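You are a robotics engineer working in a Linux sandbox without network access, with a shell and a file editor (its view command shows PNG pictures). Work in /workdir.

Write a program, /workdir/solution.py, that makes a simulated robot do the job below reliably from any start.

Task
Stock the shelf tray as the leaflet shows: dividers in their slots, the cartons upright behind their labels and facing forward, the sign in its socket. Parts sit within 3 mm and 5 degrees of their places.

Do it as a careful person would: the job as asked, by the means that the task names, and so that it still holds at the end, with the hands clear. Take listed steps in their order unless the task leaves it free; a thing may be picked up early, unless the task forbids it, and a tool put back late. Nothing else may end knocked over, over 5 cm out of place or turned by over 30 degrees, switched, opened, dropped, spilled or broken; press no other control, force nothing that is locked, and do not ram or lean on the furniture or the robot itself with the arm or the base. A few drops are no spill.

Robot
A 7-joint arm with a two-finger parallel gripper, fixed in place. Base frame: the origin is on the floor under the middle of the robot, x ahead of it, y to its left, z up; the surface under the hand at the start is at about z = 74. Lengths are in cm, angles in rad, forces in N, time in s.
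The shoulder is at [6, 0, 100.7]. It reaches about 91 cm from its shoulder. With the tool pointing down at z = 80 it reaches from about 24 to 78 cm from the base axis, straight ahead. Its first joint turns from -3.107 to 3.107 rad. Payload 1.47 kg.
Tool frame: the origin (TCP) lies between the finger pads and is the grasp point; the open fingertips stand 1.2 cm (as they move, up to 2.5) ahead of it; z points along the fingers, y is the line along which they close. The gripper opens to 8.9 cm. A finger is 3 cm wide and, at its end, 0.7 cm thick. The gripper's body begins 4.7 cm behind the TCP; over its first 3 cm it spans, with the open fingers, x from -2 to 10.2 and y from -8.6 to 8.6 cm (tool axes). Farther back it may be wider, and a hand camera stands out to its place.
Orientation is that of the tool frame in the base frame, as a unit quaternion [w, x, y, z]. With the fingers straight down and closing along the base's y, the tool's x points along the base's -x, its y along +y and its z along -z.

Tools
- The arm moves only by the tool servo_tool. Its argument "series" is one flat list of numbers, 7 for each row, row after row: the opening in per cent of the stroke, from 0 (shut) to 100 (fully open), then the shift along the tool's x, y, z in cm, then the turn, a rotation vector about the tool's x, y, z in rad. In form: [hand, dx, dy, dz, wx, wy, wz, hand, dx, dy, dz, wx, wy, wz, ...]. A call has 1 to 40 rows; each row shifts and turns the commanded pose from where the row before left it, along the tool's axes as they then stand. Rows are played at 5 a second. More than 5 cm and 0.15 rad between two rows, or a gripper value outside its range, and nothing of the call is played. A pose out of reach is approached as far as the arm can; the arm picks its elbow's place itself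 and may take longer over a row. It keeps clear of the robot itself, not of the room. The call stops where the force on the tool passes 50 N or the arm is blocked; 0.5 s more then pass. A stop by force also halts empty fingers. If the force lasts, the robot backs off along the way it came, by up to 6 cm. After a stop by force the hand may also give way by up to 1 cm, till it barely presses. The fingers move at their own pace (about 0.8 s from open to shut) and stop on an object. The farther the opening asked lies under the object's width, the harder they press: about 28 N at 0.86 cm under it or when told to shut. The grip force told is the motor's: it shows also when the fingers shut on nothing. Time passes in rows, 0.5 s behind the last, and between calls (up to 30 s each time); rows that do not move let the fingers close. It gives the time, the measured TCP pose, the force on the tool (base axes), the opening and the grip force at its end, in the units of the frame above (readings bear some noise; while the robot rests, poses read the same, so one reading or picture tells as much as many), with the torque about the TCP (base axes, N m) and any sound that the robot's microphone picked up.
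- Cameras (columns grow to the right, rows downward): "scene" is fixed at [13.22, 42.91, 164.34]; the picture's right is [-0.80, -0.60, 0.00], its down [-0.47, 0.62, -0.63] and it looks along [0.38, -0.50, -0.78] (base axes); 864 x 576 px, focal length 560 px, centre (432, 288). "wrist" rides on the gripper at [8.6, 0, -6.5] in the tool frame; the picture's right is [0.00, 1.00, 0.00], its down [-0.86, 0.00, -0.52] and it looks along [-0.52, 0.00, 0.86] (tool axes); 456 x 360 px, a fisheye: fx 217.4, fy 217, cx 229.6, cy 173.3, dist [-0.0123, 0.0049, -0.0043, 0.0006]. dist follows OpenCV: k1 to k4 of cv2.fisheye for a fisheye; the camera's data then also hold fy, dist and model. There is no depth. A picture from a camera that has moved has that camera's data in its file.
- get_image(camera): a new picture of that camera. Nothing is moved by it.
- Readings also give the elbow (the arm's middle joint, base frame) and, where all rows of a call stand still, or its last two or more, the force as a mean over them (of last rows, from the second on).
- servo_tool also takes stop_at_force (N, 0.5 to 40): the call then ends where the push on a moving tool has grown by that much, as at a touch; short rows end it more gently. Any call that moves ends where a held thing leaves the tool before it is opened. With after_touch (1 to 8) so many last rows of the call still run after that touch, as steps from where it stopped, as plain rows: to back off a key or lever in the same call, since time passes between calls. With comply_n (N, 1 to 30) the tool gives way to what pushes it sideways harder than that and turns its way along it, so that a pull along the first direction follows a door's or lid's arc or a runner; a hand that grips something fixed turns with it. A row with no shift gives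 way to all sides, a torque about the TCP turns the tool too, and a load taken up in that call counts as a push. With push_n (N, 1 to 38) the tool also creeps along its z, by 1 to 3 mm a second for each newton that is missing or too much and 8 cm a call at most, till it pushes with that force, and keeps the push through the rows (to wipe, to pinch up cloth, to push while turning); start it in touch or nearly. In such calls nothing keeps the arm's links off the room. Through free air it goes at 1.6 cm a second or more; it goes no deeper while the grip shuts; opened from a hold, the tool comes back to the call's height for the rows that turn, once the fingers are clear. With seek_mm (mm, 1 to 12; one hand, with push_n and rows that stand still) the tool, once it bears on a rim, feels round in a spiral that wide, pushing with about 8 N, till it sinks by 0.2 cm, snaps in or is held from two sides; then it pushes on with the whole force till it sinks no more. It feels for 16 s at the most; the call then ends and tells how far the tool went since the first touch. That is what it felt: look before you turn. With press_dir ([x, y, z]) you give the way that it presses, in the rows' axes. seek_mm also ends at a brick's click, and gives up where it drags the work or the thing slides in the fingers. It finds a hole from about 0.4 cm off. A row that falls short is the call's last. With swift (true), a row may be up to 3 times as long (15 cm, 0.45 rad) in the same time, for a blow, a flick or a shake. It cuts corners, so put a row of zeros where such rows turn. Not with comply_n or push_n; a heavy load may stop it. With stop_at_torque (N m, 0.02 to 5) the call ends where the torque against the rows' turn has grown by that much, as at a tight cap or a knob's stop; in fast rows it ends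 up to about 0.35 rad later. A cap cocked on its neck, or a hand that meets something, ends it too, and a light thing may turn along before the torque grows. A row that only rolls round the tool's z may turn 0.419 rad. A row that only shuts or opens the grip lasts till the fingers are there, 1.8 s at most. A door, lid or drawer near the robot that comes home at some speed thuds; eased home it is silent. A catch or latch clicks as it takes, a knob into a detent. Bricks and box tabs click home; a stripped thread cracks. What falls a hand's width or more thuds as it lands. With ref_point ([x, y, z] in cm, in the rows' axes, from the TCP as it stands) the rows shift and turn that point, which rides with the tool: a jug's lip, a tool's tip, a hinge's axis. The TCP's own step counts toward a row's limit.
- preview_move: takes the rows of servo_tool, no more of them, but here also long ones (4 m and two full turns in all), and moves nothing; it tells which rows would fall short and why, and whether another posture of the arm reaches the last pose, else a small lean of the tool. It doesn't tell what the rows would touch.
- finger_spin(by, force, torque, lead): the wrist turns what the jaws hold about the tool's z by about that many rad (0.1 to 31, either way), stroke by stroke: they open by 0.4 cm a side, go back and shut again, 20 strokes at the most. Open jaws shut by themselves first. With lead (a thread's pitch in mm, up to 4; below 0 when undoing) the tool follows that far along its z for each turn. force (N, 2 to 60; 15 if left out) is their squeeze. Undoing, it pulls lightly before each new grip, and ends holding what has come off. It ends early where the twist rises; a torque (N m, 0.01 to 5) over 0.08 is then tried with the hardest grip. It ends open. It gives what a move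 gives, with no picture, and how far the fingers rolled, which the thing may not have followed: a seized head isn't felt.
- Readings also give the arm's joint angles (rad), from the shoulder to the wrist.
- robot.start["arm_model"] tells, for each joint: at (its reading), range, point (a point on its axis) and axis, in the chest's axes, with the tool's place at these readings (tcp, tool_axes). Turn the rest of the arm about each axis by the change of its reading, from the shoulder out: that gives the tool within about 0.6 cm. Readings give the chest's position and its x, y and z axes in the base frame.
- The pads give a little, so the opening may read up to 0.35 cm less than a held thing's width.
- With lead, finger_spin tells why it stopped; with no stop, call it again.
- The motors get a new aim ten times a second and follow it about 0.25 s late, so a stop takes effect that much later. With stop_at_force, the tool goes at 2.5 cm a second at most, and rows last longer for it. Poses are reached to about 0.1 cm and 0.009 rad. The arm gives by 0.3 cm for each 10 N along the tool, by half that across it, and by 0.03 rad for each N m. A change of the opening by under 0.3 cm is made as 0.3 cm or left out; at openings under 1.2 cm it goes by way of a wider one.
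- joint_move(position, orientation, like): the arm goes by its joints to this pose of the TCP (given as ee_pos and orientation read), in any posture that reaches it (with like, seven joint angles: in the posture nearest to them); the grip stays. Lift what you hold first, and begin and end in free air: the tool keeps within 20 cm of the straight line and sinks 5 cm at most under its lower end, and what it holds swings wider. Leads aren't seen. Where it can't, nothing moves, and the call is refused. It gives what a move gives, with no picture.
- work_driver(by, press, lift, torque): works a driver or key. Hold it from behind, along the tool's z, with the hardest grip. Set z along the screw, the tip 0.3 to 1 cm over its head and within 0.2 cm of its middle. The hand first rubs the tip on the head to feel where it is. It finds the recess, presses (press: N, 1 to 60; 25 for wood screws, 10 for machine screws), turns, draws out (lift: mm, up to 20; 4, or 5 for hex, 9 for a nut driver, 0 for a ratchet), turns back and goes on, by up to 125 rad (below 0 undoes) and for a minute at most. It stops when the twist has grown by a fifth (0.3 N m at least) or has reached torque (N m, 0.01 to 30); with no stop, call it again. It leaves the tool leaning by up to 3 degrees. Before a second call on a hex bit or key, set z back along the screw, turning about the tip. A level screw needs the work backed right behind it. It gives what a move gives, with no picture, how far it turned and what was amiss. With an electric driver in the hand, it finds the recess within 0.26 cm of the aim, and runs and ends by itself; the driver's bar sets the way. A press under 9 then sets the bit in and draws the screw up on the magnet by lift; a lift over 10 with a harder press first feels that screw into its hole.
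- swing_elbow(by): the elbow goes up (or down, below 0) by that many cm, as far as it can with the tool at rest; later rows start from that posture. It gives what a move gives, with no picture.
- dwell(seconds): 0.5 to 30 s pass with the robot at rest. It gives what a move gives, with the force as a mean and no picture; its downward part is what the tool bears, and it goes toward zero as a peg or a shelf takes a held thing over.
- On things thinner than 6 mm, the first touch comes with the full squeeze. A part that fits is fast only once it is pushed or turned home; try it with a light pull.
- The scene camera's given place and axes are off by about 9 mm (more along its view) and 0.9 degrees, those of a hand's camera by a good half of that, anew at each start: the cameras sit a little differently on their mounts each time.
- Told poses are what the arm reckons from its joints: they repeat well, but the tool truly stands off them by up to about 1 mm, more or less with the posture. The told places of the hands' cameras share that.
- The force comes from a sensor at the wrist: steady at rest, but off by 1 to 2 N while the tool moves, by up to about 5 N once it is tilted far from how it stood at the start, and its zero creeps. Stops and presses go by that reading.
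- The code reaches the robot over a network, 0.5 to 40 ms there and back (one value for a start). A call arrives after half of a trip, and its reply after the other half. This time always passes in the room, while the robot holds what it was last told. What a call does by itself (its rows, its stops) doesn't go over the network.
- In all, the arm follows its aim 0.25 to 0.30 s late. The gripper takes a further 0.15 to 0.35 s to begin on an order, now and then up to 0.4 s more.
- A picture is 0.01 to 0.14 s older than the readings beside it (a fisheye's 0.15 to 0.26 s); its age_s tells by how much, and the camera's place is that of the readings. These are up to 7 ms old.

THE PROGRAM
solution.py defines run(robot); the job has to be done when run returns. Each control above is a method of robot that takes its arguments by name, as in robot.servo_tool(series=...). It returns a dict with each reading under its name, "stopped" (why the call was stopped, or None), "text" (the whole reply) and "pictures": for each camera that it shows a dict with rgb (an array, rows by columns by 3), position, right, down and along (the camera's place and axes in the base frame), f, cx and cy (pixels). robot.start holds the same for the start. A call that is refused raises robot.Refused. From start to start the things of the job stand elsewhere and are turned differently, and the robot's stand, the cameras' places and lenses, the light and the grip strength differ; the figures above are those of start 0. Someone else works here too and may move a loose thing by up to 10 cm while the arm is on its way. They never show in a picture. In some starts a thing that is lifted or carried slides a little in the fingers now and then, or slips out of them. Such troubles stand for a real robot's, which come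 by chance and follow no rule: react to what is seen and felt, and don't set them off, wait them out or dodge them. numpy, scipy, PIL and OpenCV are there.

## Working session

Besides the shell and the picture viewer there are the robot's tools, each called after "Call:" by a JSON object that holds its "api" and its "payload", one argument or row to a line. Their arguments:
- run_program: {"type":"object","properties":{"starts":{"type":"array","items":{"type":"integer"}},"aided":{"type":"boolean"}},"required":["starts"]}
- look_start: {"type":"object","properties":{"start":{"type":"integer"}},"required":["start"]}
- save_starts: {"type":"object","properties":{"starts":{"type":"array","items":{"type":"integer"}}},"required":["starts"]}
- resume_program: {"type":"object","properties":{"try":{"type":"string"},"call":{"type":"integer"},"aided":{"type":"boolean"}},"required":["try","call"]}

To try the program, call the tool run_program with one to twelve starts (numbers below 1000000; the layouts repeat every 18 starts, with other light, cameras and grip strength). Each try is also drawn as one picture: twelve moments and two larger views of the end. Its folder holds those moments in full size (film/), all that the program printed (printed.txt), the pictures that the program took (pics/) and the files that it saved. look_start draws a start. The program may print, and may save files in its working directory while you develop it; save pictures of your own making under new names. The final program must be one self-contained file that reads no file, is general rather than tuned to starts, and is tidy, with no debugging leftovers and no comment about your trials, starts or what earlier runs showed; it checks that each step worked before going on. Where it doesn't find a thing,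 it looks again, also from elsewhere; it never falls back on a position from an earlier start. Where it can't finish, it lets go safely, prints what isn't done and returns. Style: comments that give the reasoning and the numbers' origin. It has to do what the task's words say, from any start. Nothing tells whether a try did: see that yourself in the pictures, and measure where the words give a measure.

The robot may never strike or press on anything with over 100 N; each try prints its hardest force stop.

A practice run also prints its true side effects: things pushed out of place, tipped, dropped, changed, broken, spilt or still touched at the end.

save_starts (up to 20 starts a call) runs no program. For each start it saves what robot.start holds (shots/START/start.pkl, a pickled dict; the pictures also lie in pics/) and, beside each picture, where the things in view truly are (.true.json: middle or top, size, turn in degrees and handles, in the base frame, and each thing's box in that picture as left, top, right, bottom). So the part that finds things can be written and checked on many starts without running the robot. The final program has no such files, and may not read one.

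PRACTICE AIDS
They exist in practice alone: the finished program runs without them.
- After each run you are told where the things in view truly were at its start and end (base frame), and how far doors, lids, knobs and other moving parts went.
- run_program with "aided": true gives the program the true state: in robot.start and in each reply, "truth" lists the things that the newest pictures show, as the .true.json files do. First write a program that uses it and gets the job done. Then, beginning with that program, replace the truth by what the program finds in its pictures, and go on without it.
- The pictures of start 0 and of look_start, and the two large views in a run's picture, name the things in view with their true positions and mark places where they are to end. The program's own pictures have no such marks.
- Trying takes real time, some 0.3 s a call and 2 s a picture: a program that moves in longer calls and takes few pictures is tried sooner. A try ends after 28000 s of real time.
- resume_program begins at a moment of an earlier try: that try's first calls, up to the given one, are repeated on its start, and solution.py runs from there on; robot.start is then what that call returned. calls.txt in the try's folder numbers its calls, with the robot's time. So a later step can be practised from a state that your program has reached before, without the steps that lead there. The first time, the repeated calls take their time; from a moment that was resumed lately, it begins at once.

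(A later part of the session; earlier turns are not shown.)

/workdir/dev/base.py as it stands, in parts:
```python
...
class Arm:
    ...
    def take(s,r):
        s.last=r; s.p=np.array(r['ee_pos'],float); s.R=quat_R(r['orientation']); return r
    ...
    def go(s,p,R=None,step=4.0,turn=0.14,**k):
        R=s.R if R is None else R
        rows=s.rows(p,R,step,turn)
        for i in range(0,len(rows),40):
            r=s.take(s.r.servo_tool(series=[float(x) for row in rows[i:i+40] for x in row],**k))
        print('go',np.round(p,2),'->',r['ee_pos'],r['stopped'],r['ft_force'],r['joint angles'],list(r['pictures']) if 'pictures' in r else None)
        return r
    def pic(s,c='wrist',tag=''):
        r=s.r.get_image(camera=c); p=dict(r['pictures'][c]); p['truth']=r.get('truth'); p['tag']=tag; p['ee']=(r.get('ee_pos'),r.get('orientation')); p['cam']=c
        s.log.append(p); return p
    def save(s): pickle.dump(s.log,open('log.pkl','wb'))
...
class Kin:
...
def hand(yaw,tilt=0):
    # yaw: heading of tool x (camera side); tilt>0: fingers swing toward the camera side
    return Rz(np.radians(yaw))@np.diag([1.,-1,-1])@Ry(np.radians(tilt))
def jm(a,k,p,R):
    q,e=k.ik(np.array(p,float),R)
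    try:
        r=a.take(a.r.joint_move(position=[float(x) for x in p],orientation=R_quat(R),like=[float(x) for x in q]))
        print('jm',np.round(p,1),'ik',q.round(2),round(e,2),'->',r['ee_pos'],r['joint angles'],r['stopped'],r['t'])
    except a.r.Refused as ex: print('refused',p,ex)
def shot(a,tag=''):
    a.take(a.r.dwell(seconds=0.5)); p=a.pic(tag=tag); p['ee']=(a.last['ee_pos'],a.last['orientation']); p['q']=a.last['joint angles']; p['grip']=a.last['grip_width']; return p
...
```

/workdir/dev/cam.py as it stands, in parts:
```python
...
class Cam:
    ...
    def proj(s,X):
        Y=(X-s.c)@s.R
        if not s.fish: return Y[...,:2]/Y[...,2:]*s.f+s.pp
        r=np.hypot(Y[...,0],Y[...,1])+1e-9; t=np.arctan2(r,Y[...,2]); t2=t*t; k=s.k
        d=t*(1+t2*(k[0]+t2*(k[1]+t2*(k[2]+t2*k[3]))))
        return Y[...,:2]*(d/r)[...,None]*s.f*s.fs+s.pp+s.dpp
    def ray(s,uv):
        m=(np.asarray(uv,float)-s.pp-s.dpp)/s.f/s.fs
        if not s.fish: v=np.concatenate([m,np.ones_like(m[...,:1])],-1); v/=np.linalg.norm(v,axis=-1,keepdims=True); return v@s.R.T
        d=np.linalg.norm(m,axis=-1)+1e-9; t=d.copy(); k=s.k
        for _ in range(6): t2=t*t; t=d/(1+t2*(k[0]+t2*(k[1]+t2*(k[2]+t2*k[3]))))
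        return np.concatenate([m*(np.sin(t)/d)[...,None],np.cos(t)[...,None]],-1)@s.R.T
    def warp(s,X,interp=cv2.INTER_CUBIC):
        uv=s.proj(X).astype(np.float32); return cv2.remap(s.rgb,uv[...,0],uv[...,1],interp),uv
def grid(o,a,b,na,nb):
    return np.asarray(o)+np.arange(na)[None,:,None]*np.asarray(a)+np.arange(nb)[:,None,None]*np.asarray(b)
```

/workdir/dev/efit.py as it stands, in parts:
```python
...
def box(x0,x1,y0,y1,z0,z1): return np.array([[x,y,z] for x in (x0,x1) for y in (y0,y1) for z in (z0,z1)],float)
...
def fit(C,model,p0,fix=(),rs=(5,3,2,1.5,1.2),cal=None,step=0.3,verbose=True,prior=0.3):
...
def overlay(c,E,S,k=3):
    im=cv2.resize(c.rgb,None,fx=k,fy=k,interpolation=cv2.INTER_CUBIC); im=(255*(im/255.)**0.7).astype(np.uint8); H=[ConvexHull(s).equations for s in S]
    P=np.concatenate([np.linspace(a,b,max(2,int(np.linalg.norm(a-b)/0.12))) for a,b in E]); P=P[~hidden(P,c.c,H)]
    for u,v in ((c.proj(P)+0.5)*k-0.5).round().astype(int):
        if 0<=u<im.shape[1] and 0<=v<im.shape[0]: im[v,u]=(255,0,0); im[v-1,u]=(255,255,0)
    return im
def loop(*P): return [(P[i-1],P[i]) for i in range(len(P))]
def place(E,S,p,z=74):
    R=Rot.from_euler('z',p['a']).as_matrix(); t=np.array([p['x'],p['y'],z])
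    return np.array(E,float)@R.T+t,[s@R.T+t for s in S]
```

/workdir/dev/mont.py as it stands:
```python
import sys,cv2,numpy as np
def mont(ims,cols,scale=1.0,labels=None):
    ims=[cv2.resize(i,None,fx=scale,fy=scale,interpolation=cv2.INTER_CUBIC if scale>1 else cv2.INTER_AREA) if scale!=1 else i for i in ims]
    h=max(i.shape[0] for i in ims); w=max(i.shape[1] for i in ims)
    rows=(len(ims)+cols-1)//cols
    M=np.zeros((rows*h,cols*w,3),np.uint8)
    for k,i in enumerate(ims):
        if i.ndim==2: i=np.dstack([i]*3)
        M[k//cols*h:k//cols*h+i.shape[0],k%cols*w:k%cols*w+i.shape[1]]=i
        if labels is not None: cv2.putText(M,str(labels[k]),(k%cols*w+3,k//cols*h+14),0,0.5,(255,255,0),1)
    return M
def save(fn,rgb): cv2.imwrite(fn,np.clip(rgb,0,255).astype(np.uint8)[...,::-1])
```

View /workdir/pics/a.png

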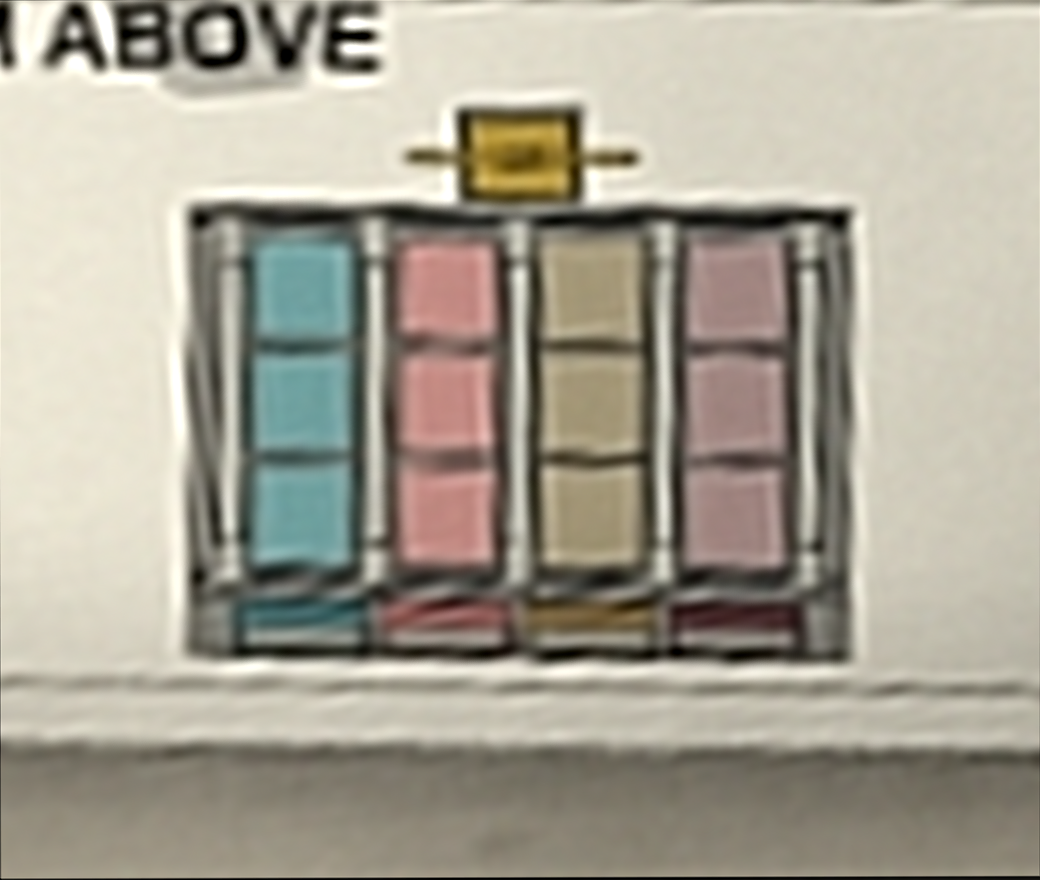

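View /workdir/pics/b.png

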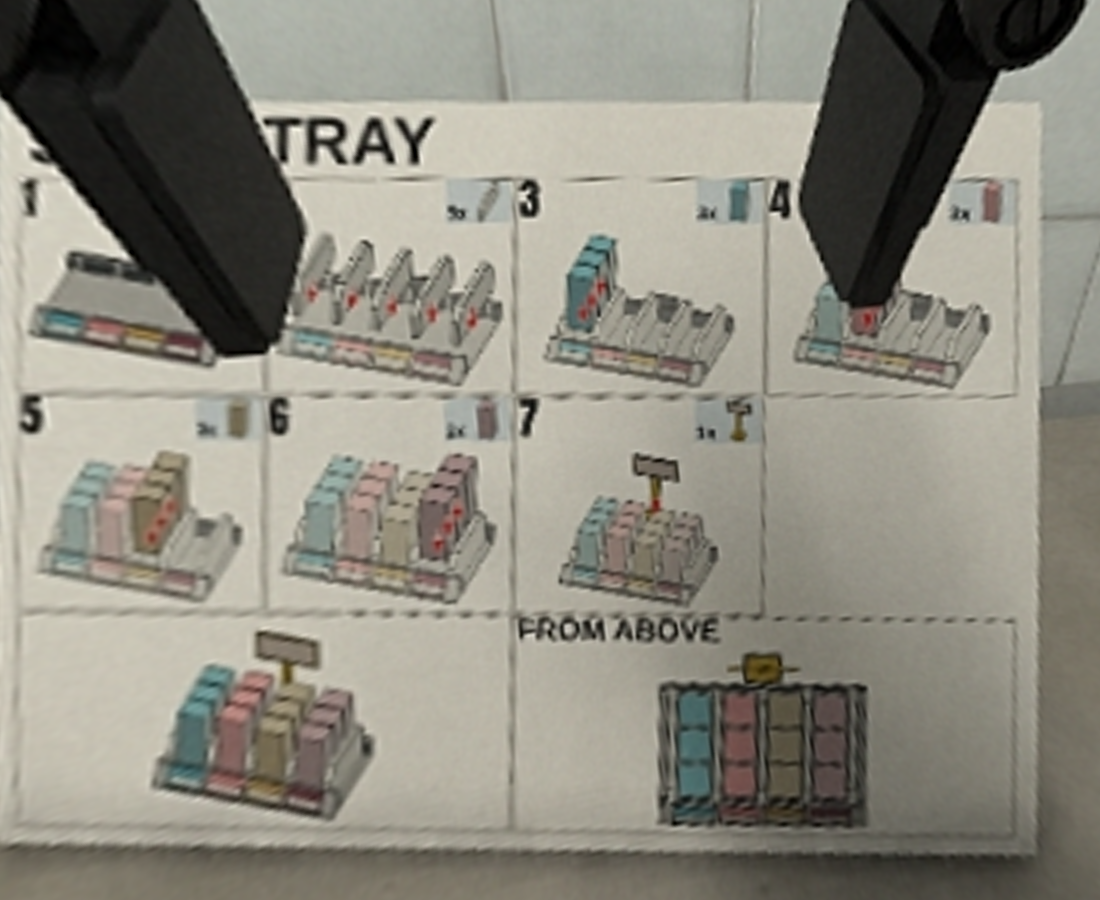

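```bash
cd /workdir
cat > dev/t1.py <<'E'
from efit import *
L=pickle.load(open('runs/004_start5/log.pkl','rb')); cal=np.load('dev/cal5.npy'); C=[Cam(q,cal) for q in L[:48]]
def tri(obs):
    A=np.zeros((3,3));b=np.zeros(3)
    for i,uv in obs:
        d=C[i].ray(np.array(uv,float)); M=np.eye(3)-np.outer(d,d); A+=M;b+=M@C[i].c
    return np.linalg.solve(A,b)
a=tri([(33,(1526-1368,512-360)),(34,(276,963-720)),(35,(781-456,806-720)),(36,(1208-912,888-720))]); b=tri([(33,(1631-1368,570-360)),(34,(190,918-720)),(35,(673-456,891-720)),(36,(1121-912,953-720))]); print(a,b)
m=(a+b)/2; r=(b-a); r[2]=0; r/=np.linalg.norm(r); s=0.04
out=[]
for i in (33,34,35,36):
    out.append(C[i].warp(grid(np.r_[m[:2],94]-r*7,r*s,[0,0,-s],350,540))[0])
p=dict(x=38.3,y=13.6,a=np.radians(5))
def model(p):
    g=type('g',(),p); l=g.l/2; t=g.t/2
    pr=[(-l,0),(l,0),(l,g.hc),(l-g.c,g.h),(-l+g.c,g.h),(-l,g.hc)]
    E=[]
    for y in (-t,t): E+=loop(*[(x,y,z) for x,z in pr])
    E+=[((x,-t,z),(x,t,z)) for x,z in pr]
    return place(E,[np.array([(x,y,z) for x,z in pr for y in (-t,t)])],p)
p,_=fit([C[i] for i in (2,3,4,6,46,47,45,1,0)],model,dict(p,l=16.4,t=1.2,h=6,hc=4.5,c=1.5),verbose=False); print(p)
R=Rot.from_euler('z',p['a']).as_matrix(); s=0.03
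o2=[C[i].warp(grid([-10,y,7.5],[s,0,0],[0,0,-s],700,300)@R.T+[p['x'],p['y'],74])[0] for i,y in ((3,-.6),(47,-.6))]
save('pics/a.png',np.vstack([mont(out,4),mont(o2,2)]))
print(m,r)
E
time python3 dev/t1.py
```

```text
[ 32.13165951 -39.90866407  90.47088363] [ 40.14381303 -45.64875283  90.41983965]
{'x': np.float64(38.35748106232187), 'y': np.float64(13.509718061039548), 'a': np.float64(0.08725906864941872), 'l': np.float64(16.406606852969013), 't': np.float64(1.1752761792071171), 'h': np.float64(5.875998658035282), 'hc': np.float64(3.9843253713416154), 'c': np.float64(1.9631258771695657)}
[ 36.13773627 -42.77870845  90.44536164] [ 0.81291101 -0.58238791  0.        ]
real	0m0.678s
user	0m0.799s
sys	0m0.076s
```

View /workdir/pics/a.png

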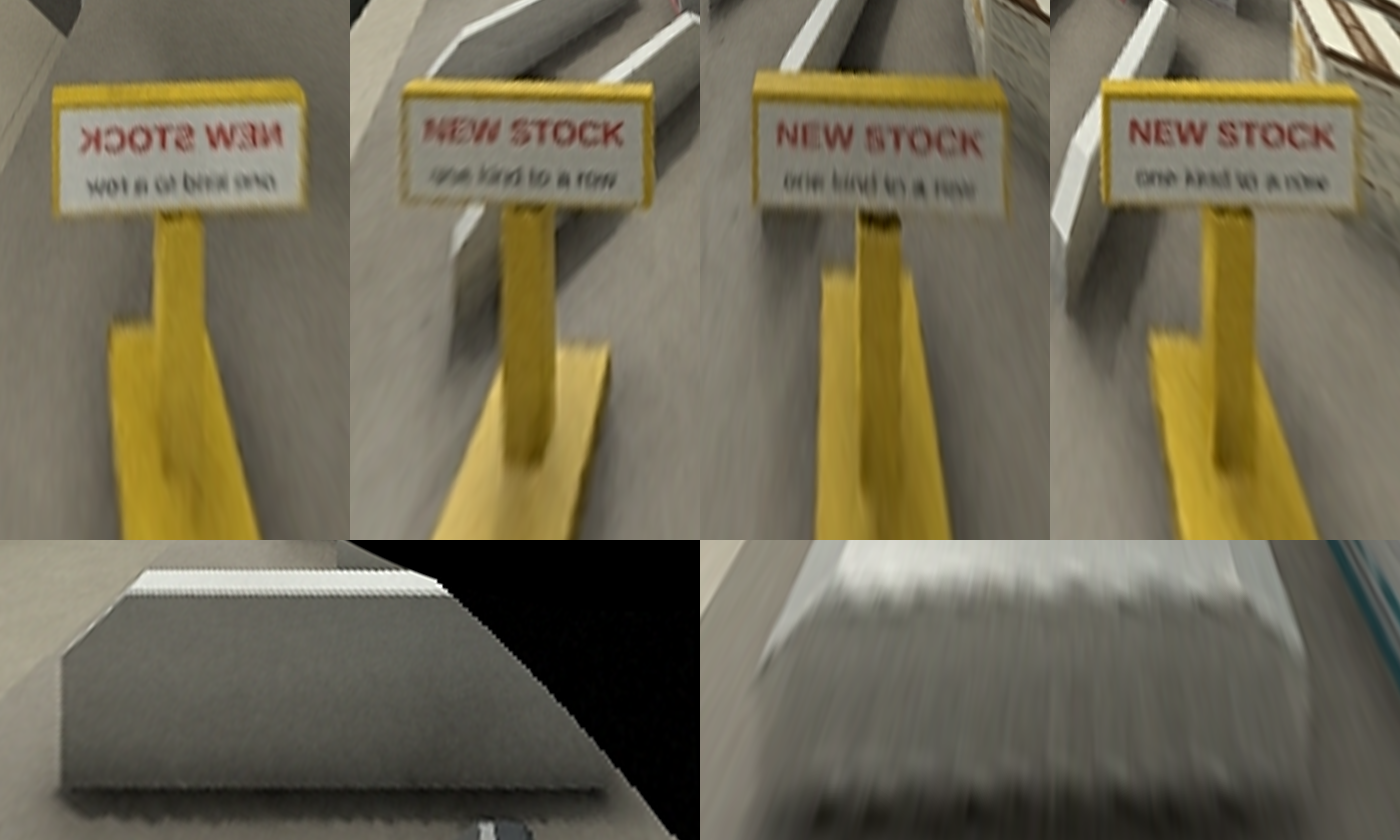

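```bash
cd /workdir; cat > dev/t1.py <<'E'
from efit import *
import tray
L=pickle.load(open('runs/004_start5/log.pkl','rb')); cal=np.load('dev/cal5.npy'); C=[Cam(q,cal) for q in L[:48]]
def bedges(B):
    return [(B[i],B[j]) for i in range(8) for j in range(i) if bin(i^j).count('1')==1]
def model(p):
    g=type('g',(),p)
    S=[box(-g.bd,g.bd,-g.bw,g.bw,0,g.bh),box(-g.pd,g.pd,-g.pw,g.pw,g.bh,g.z0),box(-g.t,g.t,-g.w,g.w,g.z0,g.z1)]
    E=sum([bedges(s) for s in S],[])
    for s in (-1,1): E+=loop((s*g.t,-g.cw,g.c0),(s*g.t,g.cw,g.c0),(s*g.t,g.cw,g.c1),(s*g.t,-g.cw,g.c1))[1:]
    return place(E,S,p)
p=dict(x=36.14,y=-42.78,a=np.arctan2(.813,.582),bd=1.8,bw=2.4,bh=1.6,pd=.5,pw=.9,t=.2,w=5,z0=11.8,z1=16.5,cw=4.7,c0=12.0,c1=16.2)
V=C[32:38]
p,_=fit(V,model,p,fix=[k for k in p if k not in 'xya'],rs=(4,3));p,_=fit(V,model,p,rs=(4,3,2,1.5,1.2),fix=['c0']); print({k:round(float(v),3) for k,v in p.items()})
o=[]
for c in V:
    u,v=(c.proj(np.array([p['x'],p['y'],86]))*3).astype(int); o.append(overlay(c,*model(p))[max(0,v-220):v+220,max(0,u-250):u+250])
save('pics/a.png',mont(o,3))
p,_=pickle.load(open('dev/tray.pkl','rb'))
for k in 'hw hf hc hb rz1 rz0 kh'.split(): p[k]+=0.96
p.update(hw=3.6,tw=.3,ki=2.1)
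p,_=fit(C[:26],tray.model,p,fix=('cx','cy'),rs=(2,1.5,1.2,1.2)); print({k:round(float(v),3) for k,v in p.items()})
pickle.dump((p,cal),open('dev/tray2.pkl','wb'))
E
time python3 dev/t1.py
```

```text
4 2279 0.884
3 2260 0.821
4 2318 0.402
3 2239 0.336
2 2377 0.265
1.5 2351 0.225
1.2 2283 0.208
{'x': 36.237, 'y': -42.784, 'a': 0.935, 'bd': 1.779, 'bw': 2.371, 'bh': 2.066, 'pd': 0.399, 'pw': 0.769, 't': 0.185, 'w': 4.997, 'z0': 12.128, 'z1': 16.449, 'cw': 4.708, 'c0': 12.0, 'c1': 16.45}
2 18957 0.213
1.5 20100 0.196
1.2 20870 0.173
1.2 21221 0.173
{'x': 51.141, 'y': -5.076, 'a': -0.0, 'L': 8.323, 'tw': 0.35, 'hw': 3.161, 'hf': 0.604, 'B': 7.497, 'hc': 2.988, 'hb': 3.163, 'cx': 0.3, 'cy': 0.1, 'W': 14.595, 'F': 14.529, 'sw': 1.279, 's0': 12.809, 's1': 6.412, 's3': -6.391, 's4': -12.788, 'rx1': -8.653, 'rz1': 3.163, 'rx0': -10.949, 'rz0': 1.092, 'lw0': 2.911, 'lw1': 2.905, 'lw2': 2.922, 'lw3': 2.909, 'wf': 0.469, 'k0': 9.012, 'k1': 12.692, 'kw': 2.429, 'ky': 0.003, 'kt': 0.306, 'kh': 2.381, 'ki': 2.188}
real	0m7.672s
user	0m13.624s
sys	0m0.160s
```

View /workdir/pics/a.png

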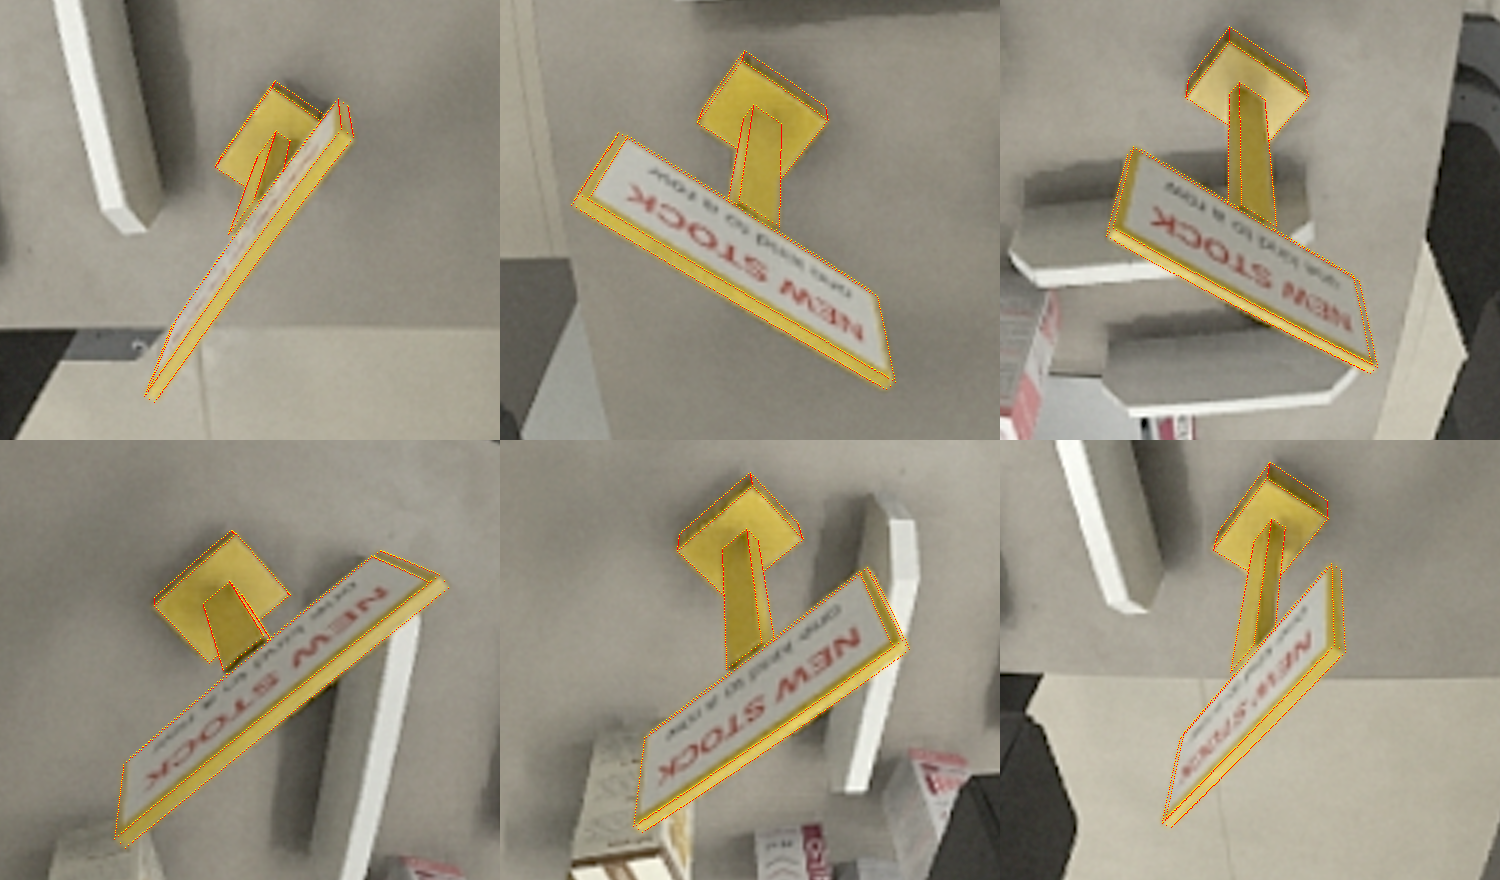

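```bash
cd /workdir
cat dev/base.py > solution.py; cat >> solution.py <<'E'
def grip(a,w,n=1):
    a.hand=float(np.clip(w/8.9*100,0,100)); r=a.take(a.r.servo_tool(series=[a.hand,0,0,0,0,0,0]*n)); print('grip',w,'->',r['grip_width'],r['grip_force'],r['ee_pos'],r['ft_force'],r['t']); return r
def err(a,p,R): return (a.p-p).round(2),np.degrees(Rot.from_matrix(a.R@R.T).as_rotvec()).round(2)
def fine(a,p,R,n=3):
    for i in range(n):
        rows=a.rows(p,R); a.take(a.r.servo_tool(series=[float(x) for row in rows for x in row])); print('  fine',*err(a,p,R))
def run(robot):
    a=Arm(robot); k=Kin(robot.start)
    jm(a,k,[40,45,115],hand(90))
    for w in (8.9,5.6,4.5,2.5,1.3,0):
        grip(a,w); shot(a,f'g{w}'); p=a.pic('scene'); p['ee']=(a.last['ee_pos'],a.last['orientation']); p['grip']=a.last['grip_width']
    grip(a,3.0)
    R=hand(5); P=np.array([38.35,13.51,78.8])
    jm(a,k,P+[0,0,14],R); print(err(a,P+[0,0,14],R)); fine(a,P+[0,0,14],R,4)
    for d in ([0.05,0,0,0,0,0],[0.05,0,0,0,0,0],[0.05,0,0,0,0,0],[-0.05,0,0,0,0,0],[-0.05,0,0,0,0,0],[-0.05,0,0,0,0,0],[0,0.05,0,0,0,0],[0,0.05,0,0,0,0],[0,0.05,0,0,0,0],[0,-0.05,0,0,0,0],[0,-0.05,0,0,0,0],[0,-0.05,0,0,0,0],[0,0,0,0,0,.004],[0,0,0,0,0,.004],[0,0,0,0,0,-.004],[0,0,0,0,0,-.004],[0]*6,[0]*6):
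        a.take(robot.servo_tool(series=[a.hand]+d)); print(d,*err(a,P+[0,0,14],R))
    shot(a,'divabove'); a.go(P+[0,0,4],R); fine(a,P+[0,0,4],R,2); shot(a,'div4'); a.go(P,R,step=1); fine(a,P,R,2); shot(a,'divopen')
    print(grip(a,0)['text']); shot(a,'divheld')
    a.go(P+[0,0,8],R,step=2); shot(a,'divlift'); print(a.last['text'])
    R=hand(0); Q=np.array([51.14,-5.08+12.8,79.4])
    a.go(Q+[0,0,8],R); fine(a,Q+[0,0,3.3],R); shot(a,'divhover')
    r=a.take(robot.servo_tool(series=[a.hand,0,0,0.3,0,0,0]*13,stop_at_force=6)); print(r['text'],err(a,Q,R))
    shot(a,'divin'); grip(a,2.6); shot(a,'divrel'); a.go(Q+[0,0,14],R); grip(a,5.8)
    R=hand(15.5); P=np.array([53.05,14.36,84]); a.go(P+[0,0,9],R); shot(a,'cabove'); fine(a,P+[0,0,4],R,2); a.go(P,R,step=1); fine(a,P,R,1); shot(a,'copen')
    print(grip(a,3.6)['text']); shot(a,'cheld'); a.go(P+[0,0,13],R,step=2); shot(a,'clift');print(a.last['text'])
    R=hand(0); Q=np.array([56.14,-5.08+9.6,84.6]); a.go(Q+[0,0,13],R); fine(a,Q+[0,0,7],R); shot(a,'chover')
    r=a.take(robot.servo_tool(series=[a.hand,0,0,0.5,0,0,0]*15,stop_at_force=4)); print(r['text'],err(a,Q,R))
    shot(a,'cin'); grip(a,5.2); a.go(Q+[0,0,10],R); shot(a,'cafter'); a.pic('scene')
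    a.save()
E
```

```text
(no output)
```

Call:
{"api": "run_program", "payload": {
  "starts": [5]
}}

```text
start 5: the program ran to its end; ended at 92 s after 110 calls; force stops 1, the hardest at 50 N; side effects: none; picture: runs/005_start5/film.png
truly, at the start (base frame, cm): shelf divider middle [38.2, 13.6, 77.0], turned -85.0 degrees; shelf divider middle [44.7, 21.4, 77.0], turned -95.0 degrees; shelf divider middle [39.7, 27.9, 77.0], turned -97.0 degrees; shelf divider middle [37.1, -23.8, 77.0], turned -83.0 degrees; shelf divider middle [40.8, -35.1, 77.0], turned -83.0 degrees; multivitamin carton middle [61.4, -27.1, 79.5], turned 85.0 degrees; multivitamin carton middle [52.9, 14.4, 79.5], turned -75.0 degrees; multivitamin carton middle [68.0, 32.9, 79.5], turned 140.0 degrees; ascorbic acid carton middle [61.1, 38.7, 79.7], turned -90.0 degrees; ascorbic acid carton middle [73.3, -33.1, 79.7], turned -64.0 degrees; ascorbic acid carton middle [50.6, -27.2, 79.7], turned -93.0 degrees; cough syrup carton middle [52.6, 27.5, 79.3], turned 10.0 degrees; cough syrup carton middle [58.9, -46.9, 79.3], turned -94.0 degrees; cough syrup carton middle [51.5, -45.3, 79.3], turned -154.0 degrees; allergy syrup carton middle [60.8, 25.2, 79.3], turned -110.0 degrees; allergy syrup carton middle [58.6, -34.3, 79.3], turned -72.0 degrees
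truly, at the end (base frame, cm): shelf divider middle [50.9, 7.8, 77.6], turned -90.0 degrees; shelf divider middle [44.7, 21.4, 77.0], turned -95.0 degrees; shelf divider middle [39.7, 27.9, 77.0], turned -97.0 degrees; shelf divider middle [37.1, -23.8, 77.0], turned -83.0 degrees; shelf divider middle [40.8, -35.1, 77.0], turned -83.0 degrees; multivitamin carton middle [61.4, -27.1, 79.5], turned 85.0 degrees; multivitamin carton middle [55.6, 14.0, 79.5], turned -69.0 degrees; multivitamin carton middle [68.0, 32.9, 79.5], turned 140.0 degrees; ascorbic acid carton middle [61.1, 38.7, 79.7], turned -90.0 degrees; ascorbic acid carton middle [73.3, -33.1, 79.7], turned -64.0 degrees; ascorbic acid carton middle [50.6, -27.2, 79.7], turned -93.0 degrees; cough syrup carton middle [52.6, 27.5, 79.3], turned 10.0 degrees; cough syrup carton middle [58.9, -46.9, 79.3], turned -94.0 degrees; cough syrup carton middle [51.5, -45.3, 79.3], turned -154.0 degrees; allergy syrup carton middle [60.8, 25.2, 79.3], turned -110.0 degrees; allergy syrup carton middle [58.6, -34.3, 79.3], turned -72.0 degrees
0.13]
go [53.05 14.36 84.  ] -> [53.45, 14.26, 86.89] stopped in row 4: the force on the tool passed its limit at 50 N (the readings are from after the stop); the commanded pose is now the measured one [0.0, 0.8, 1.4] [0.312, 0.201, -0.016, 2.093, -0.017, 0.843, 0.042] []
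  fine [ 0.29 -0.01  0.69] [ 0.21 -0.67 -0.21]
grip 3.6 -> 3.54 2.2 [53.14, 14.47, 84.43] [-0.7, 0.2, 3.3] 75.1
t: 75.1
ee_pos: [53.14, 14.47, 84.43]
orientation: [-0.006, 0.991, 0.135, 0.001]
ft_force: [-0.7, 0.2, 3.3]
mean force: [-0.8, 1.68, 6.42]
ft_torque: [0.04, 0.01, 0.02]
grip_width: 3.54
grip_force: 2.2
joint angles: [0.298, 0.237, -0.005, 2.122, 0.019, 0.778, 0.01]
elbow: [17.51, 3.49, 127.91]
joints allow a turn about the tool's z of: [3.142, -3.142]
chest position: [-0.02, 0.03, 100.71]
chest axes: [[1.0, 0.0, 0.0001], [0.0, 1.0, 0.0], [-0.0001, 0.0, 1.0]]
stops so far: 1, the hardest at 50 N
stopped in row 1: the held thing left the tool; the commanded pose is now the measured one
go [53.05 14.36 97.  ] -> [53.06, 14.4, 96.79] None [-0.4, -0.1, -0.1] [0.297, 0.077, -0.002, 1.948, 0.003, 1.121, 0.023] []
t: 79.2
ee_pos: [53.07, 14.4, 96.8]
orientation: [-0.001, 0.991, 0.135, -0.002]
ft_force: [0.0, 0.0, -0.1]
mean force: [-0.06, 0.04, -0.02]
ft_torque: [0.0, 0.0, 0.0]
grip_width: 3.57
grip_force: 0.0
joint angles: [0.297, 0.077, -0.002, 1.946, 0.003, 1.121, 0.023]
elbow: [13.22, 2.21, 129.5]
chest position: [-0.01, 0.03, 100.71]
chest axes: [[1.0, 0.0, 0.0], [0.0, 1.0, 0.0], [0.0, 0.0, 1.0]]
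stops so far: 1, the hardest at 50 N
go [56.14  4.52 97.6 ] -> [56.17, 4.49, 97.62] None [-0.2, 0.1, -0.3] [0.187, 0.105, -0.101, 1.89, 0.012, 1.145, 0.08] []
  fine [ 0.01 -0.01  0.1 ] [ 0.   -0.23  0.  ]
  fine [-0.06  0.   -0.06] [-0.11  0.34  0.  ]
  fine [ 0.04 -0.02  0.02] [ 0.   -0.11  0.  ]
t: 87.4
ee_pos: [56.22, 4.49, 84.1]
orientation: [0.0, 1.0, 0.0, 0.001]
ft_force: [-0.1, -0.1, -0.1]
ft_torque: [0.0, -0.02, 0.0]
grip_width: 3.57
grip_force: 0.1
joint angles: [0.176, 0.278, -0.091, 2.079, 0.033, 0.785, 0.065]
elbow: [18.91, 1.81, 127.5]
joints allow a turn about the tool's z of: [3.142, -3.316]
chest position: [-0.01, 0.03, 100.71]
chest axes: [[1.0, 0.0, 0.0], [0.0, 1.0, 0.0], [0.0, 0.0, 1.0]]
stops so far: 1, the hardest at 50 N (array([ 0.08, -0.03, -0.5 ]), array([ 0.  , -0.11,  0.  ]))
grip 5.2 -> 5.17 0.1 [56.22, 4.49, 84.14] [-0.1, 0.0, -0.2] 89.8
go [56.14  4.52 94.6 ] -> [56.06, 4.57, 94.57] None [-0.8, 0.0, -0.8] [0.178, 0.129, -0.093, 1.948, 0.014, 1.066, 0.082] []
```

```bash
cd /workdir; grep -v -E 'chest|elbow|joints allow|^joint angles' runs/005_start5/printed.txt | cut -c1-170 | head -95
python3 -c "
import sys; sys.path.insert(0,'dev')
from mont import *; import pickle
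from cam import *
L=pickle.load(open('runs/005_start5/log.pkl','rb'))
W=[p for p in L if p['cam']=='wrist'][6:]
save('pics/a.png',mont([p['rgb'] for p in W[:12]],4,1.0,[p['tag'] for p in W]))
o=[]
for p in [p for p in L if p['cam']=='scene'][:6]:
    c=Cam(p); t=np.array(p['ee'][0]); s=0.03
    im=c.warp(grid(t+[9,1.5,8],[-s,0,0],[0,0,-s],600,420))[0]; im=(255*(im/255.)**.5).astype(np.uint8)
    for i in range(0,600,33*1): pass
    for i in range(19): im[::4,min(599,int(i/s))]=(255,0,0)
    for i in range(13): im[int(i/s),::4]=(255,0,0)
    o.append(im)
save('pics/b.png',mont(o,3))
"
```

```text
jm [ 40  45 115] ik [ 0.92  0.42 -0.    0.95 -0.    1.77 -0.65] 0.0 -> [39.93, 45.01, 115.04] [0.909, 0.424, 0.026, 0.944, -0.012, 1.775, -0.641] None 4.0
grip 8.9 -> 8.87 0.1 [39.97, 44.98, 115.02] [0.1, -0.2, -0.4] 4.8
grip 5.6 -> 5.61 0.0 [39.97, 44.98, 115.03] [0.0, -0.2, -0.3] 7.2
grip 4.5 -> 4.49 0.1 [39.97, 44.98, 115.03] [0.0, -0.2, -0.4] 9.4
grip 2.5 -> 2.48 0.1 [39.97, 44.98, 115.02] [-0.1, -0.2, -0.3] 11.9
grip 1.3 -> 1.29 0.1 [39.97, 44.98, 115.03] [-0.1, 0.0, -0.3] 14.1
grip 0 -> 0.0 19.2 [39.97, 44.98, 115.03] [0.0, -0.1, -0.4] 16.6
grip 3.0 -> 2.99 0.0 [39.97, 44.98, 115.03] [-0.1, -0.2, -0.4] 19.0
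jm [38.4 13.5 92.8] ik [ 0.39 -0.36 -0.    2.52  0.    0.98  0.31] 0.0 -> [38.36, 13.49, 92.81] [0.394, -0.36, 0.0, 2.517, 0.002, 0.983, 0.304] None 21.5
(array([ 0.01, -0.02,  0.01]), array([0.23, 0.01, 0.16]))
  fine [ 0.    0.01 -0.01] [-0.46 -0.02 -0.41]
  fine [ 0.01  0.   -0.01] [0.11 0.   0.16]
  fine [ 0.01  0.   -0.01] [0.11 0.   0.04]
  fine [ 0.01  0.   -0.01] [0.11 0.   0.04]
[0.05, 0, 0, 0, 0, 0] [ 0.01  0.   -0.01] [0.11 0.   0.04]
[0.05, 0, 0, 0, 0, 0] [ 0.11 -0.01 -0.02] [0.11 0.   0.04]
[0.05, 0, 0, 0, 0, 0] [ 0.11  0.   -0.01] [0.11 0.   0.04]
[-0.05, 0, 0, 0, 0, 0] [ 0.11  0.   -0.01] [0.11 0.   0.04]
[-0.05, 0, 0, 0, 0, 0] [-0.01  0.03  0.02] [0.11 0.   0.04]
[-0.05, 0, 0, 0, 0, 0] [0.   0.03 0.01] [0.11 0.   0.04]
[0, 0.05, 0, 0, 0, 0] [0.   0.03 0.01] [0.11 0.   0.04]
[0, 0.05, 0, 0, 0, 0] [ 0.   -0.12  0.02] [0.11 0.   0.04]
[0, 0.05, 0, 0, 0, 0] [-0.01 -0.11  0.01] [0.11 0.   0.04]
[0, -0.05, 0, 0, 0, 0] [ 0.   -0.11  0.01] [0.11 0.   0.04]
[0, -0.05, 0, 0, 0, 0] [-0.02 -0.01 -0.02] [0.11 0.   0.16]
[0, -0.05, 0, 0, 0, 0] [-0.01 -0.01 -0.02] [0.11 0.   0.04]
[0, 0, 0, 0, 0, 0.004] [-0.01 -0.02 -0.02] [ 0.11  0.   -0.41]
[0, 0, 0, 0, 0, 0.004] [-0.01 -0.02 -0.02] [ 0.11  0.   -0.41]
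[0, 0, 0, 0, 0, -0.004] [-0.01 -0.02 -0.01] [ 0.11  0.   -0.41]
[0, 0, 0, 0, 0, -0.004] [-0.01 -0.02 -0.02] [0.11 0.   0.16]
[0, 0, 0, 0, 0, 0] [-0.01 -0.02 -0.02] [0.11 0.   0.16]
[0, 0, 0, 0, 0, 0] [-0.01 -0.02 -0.02] [0.11 0.   0.16]
go [38.35 13.51 82.8 ] -> [38.31, 13.49, 82.86] None [-0.1, -0.3, 0.0] [0.387, -0.15, 0.007, 2.653, 0.005, 0.641, 0.302] []
  fine [ 0.04 -0.02 -0.01] [ 0.11  0.   -0.41]
  fine [-0.06  0.1   0.02] [-0.34 -0.01  0.16]
go [38.35 13.51 78.8 ] -> [38.38, 13.43, 78.72] None [0.0, 0.0, -0.4] [0.382, -0.019, 0.01, 2.676, 0.003, 0.487, 0.3] []
  fine [0.02 0.03 0.01] [ 0.01 -0.34  0.16]
  fine [0.06 0.03 0.03] [ 0.11  0.12 -0.41]
grip 0 -> 1.19 22.4 [38.39, 13.53, 78.82] [0.1, 0.0, 0.0] 48.2
t: 48.2
ee_pos: [38.39, 13.53, 78.82]
orientation: [0.0, 0.999, 0.04, -0.001]
ft_force: [0.1, 0.0, 0.0]
mean force: [-0.01, 0.03, 0.01]
ft_torque: [-0.03, -0.02, -0.01]
grip_width: 1.19
grip_force: 22.4
go [38.35 13.51 86.8 ] -> [38.3, 13.48, 86.75] None [-0.4, -0.5, -0.9] [0.38, -0.251, 0.014, 2.616, 0.007, 0.775, 0.298] []
t: 51.6
ee_pos: [38.29, 13.48, 86.74]
orientation: [-0.001, 0.999, 0.045, 0.001]
ft_force: [-0.1, -0.4, -0.9]
mean force: [-0.23, -0.44, -0.98]
ft_torque: [0.05, -0.03, 0.0]
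grip_width: 1.19
grip_force: 22.5
go [51.14  7.72 87.4 ] -> [51.11, 7.66, 87.37] None [-0.2, -0.1, -0.6] [0.264, 0.087, -0.096, 2.224, 0.007, 0.836, 0.166] []
  fine [0.05 0.06 0.09] [-0.11 -0.11 -0.11]
  fine [ 0.03 -0.05 -0.07] [-0.23  0.   -0.11]
  fine [-0.01  0.03  0.04] [0.34 0.   0.46]
t: 59.1
ee_pos: [51.19, 7.76, 80.31]
orientation: [-0.004, 1.0, 0.002, 0.002]
ft_force: [0.1, 0.3, -0.2]
ft_torque: [-0.01, -0.03, -0.01]
grip_width: 1.19
grip_force: 23.0
stopped in row 11: the force on the tool changed by as much as was asked; the commanded pose now lies on the row's line, as far along as the tool got (array([0.05, 0.04, 
grip 2.6 -> 2.58 0.1 [51.07, 7.71, 80.32] [-0.5, 0.0, 0.3] 61.8
go [51.14  7.72 93.4 ] -> [51.18, 7.84, 93.38] None [-0.8, -0.1, -0.1] [0.255, -0.002, -0.082, 2.143, -0.002, 0.998, 0.168] []
grip 5.8 -> 5.81 0.1 [51.19, 7.8, 93.41] [-0.3, 0.0, -0.2] 65.5
go [53.05 14.36 93.  ] -> [53.03, 14.39, 92.94] None [0.0, 0.2, -0.1] [0.311, 0.113, -0.014, 2.014, 0.0, 1.019, 0.03] []
  fine [-0.02 -0.06 -0.03] [-0.08 -0.24  0.13]
  fine [ 0.07  0.06 -0.01] [-0.08 -0.24  0.13]
go [53.05 14.36 84.  ] -> [53.45, 14.26, 86.89] stopped in row 4: the force on the tool passed its limit at 50 N (the readings are from after the stop); the commanded pos
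  fine [ 0.29 -0.01  0.69] [ 0.21 -0.67 -0.21]
grip 3.6 -> 3.54 2.2 [53.14, 14.47, 84.43] [-0.7, 0.2, 3.3] 75.1
t: 75.1
ee_pos: [53.14, 14.47, 84.43]
orientation: [-0.006, 0.991, 0.135, 0.001]
ft_force: [-0.7, 0.2, 3.3]
mean force: [-0.8, 1.68, 6.42]
ft_torque: [0.04, 0.01, 0.02]
grip_width: 3.54
grip_force: 2.2
stops so far: 1, the hardest at 50 N
stopped in row 1: the held thing left the tool; the commanded pose is now the measured one
go [53.05 14.36 97.  ] -> [53.06, 14.4, 96.79] None [-0.4, -0.1, -0.1] [0.297, 0.077, -0.002, 1.948, 0.003, 1.121, 0.023] []
t: 79.2
ee_pos: [53.07, 14.4, 96.8]
orientation: [-0.001, 0.991, 0.135, -0.002]
ft_force: [0.0, 0.0, -0.1]
mean force: [-0.06, 0.04, -0.02]
ft_torque: [0.0, 0.0, 0.0]
grip_width: 3.57
```

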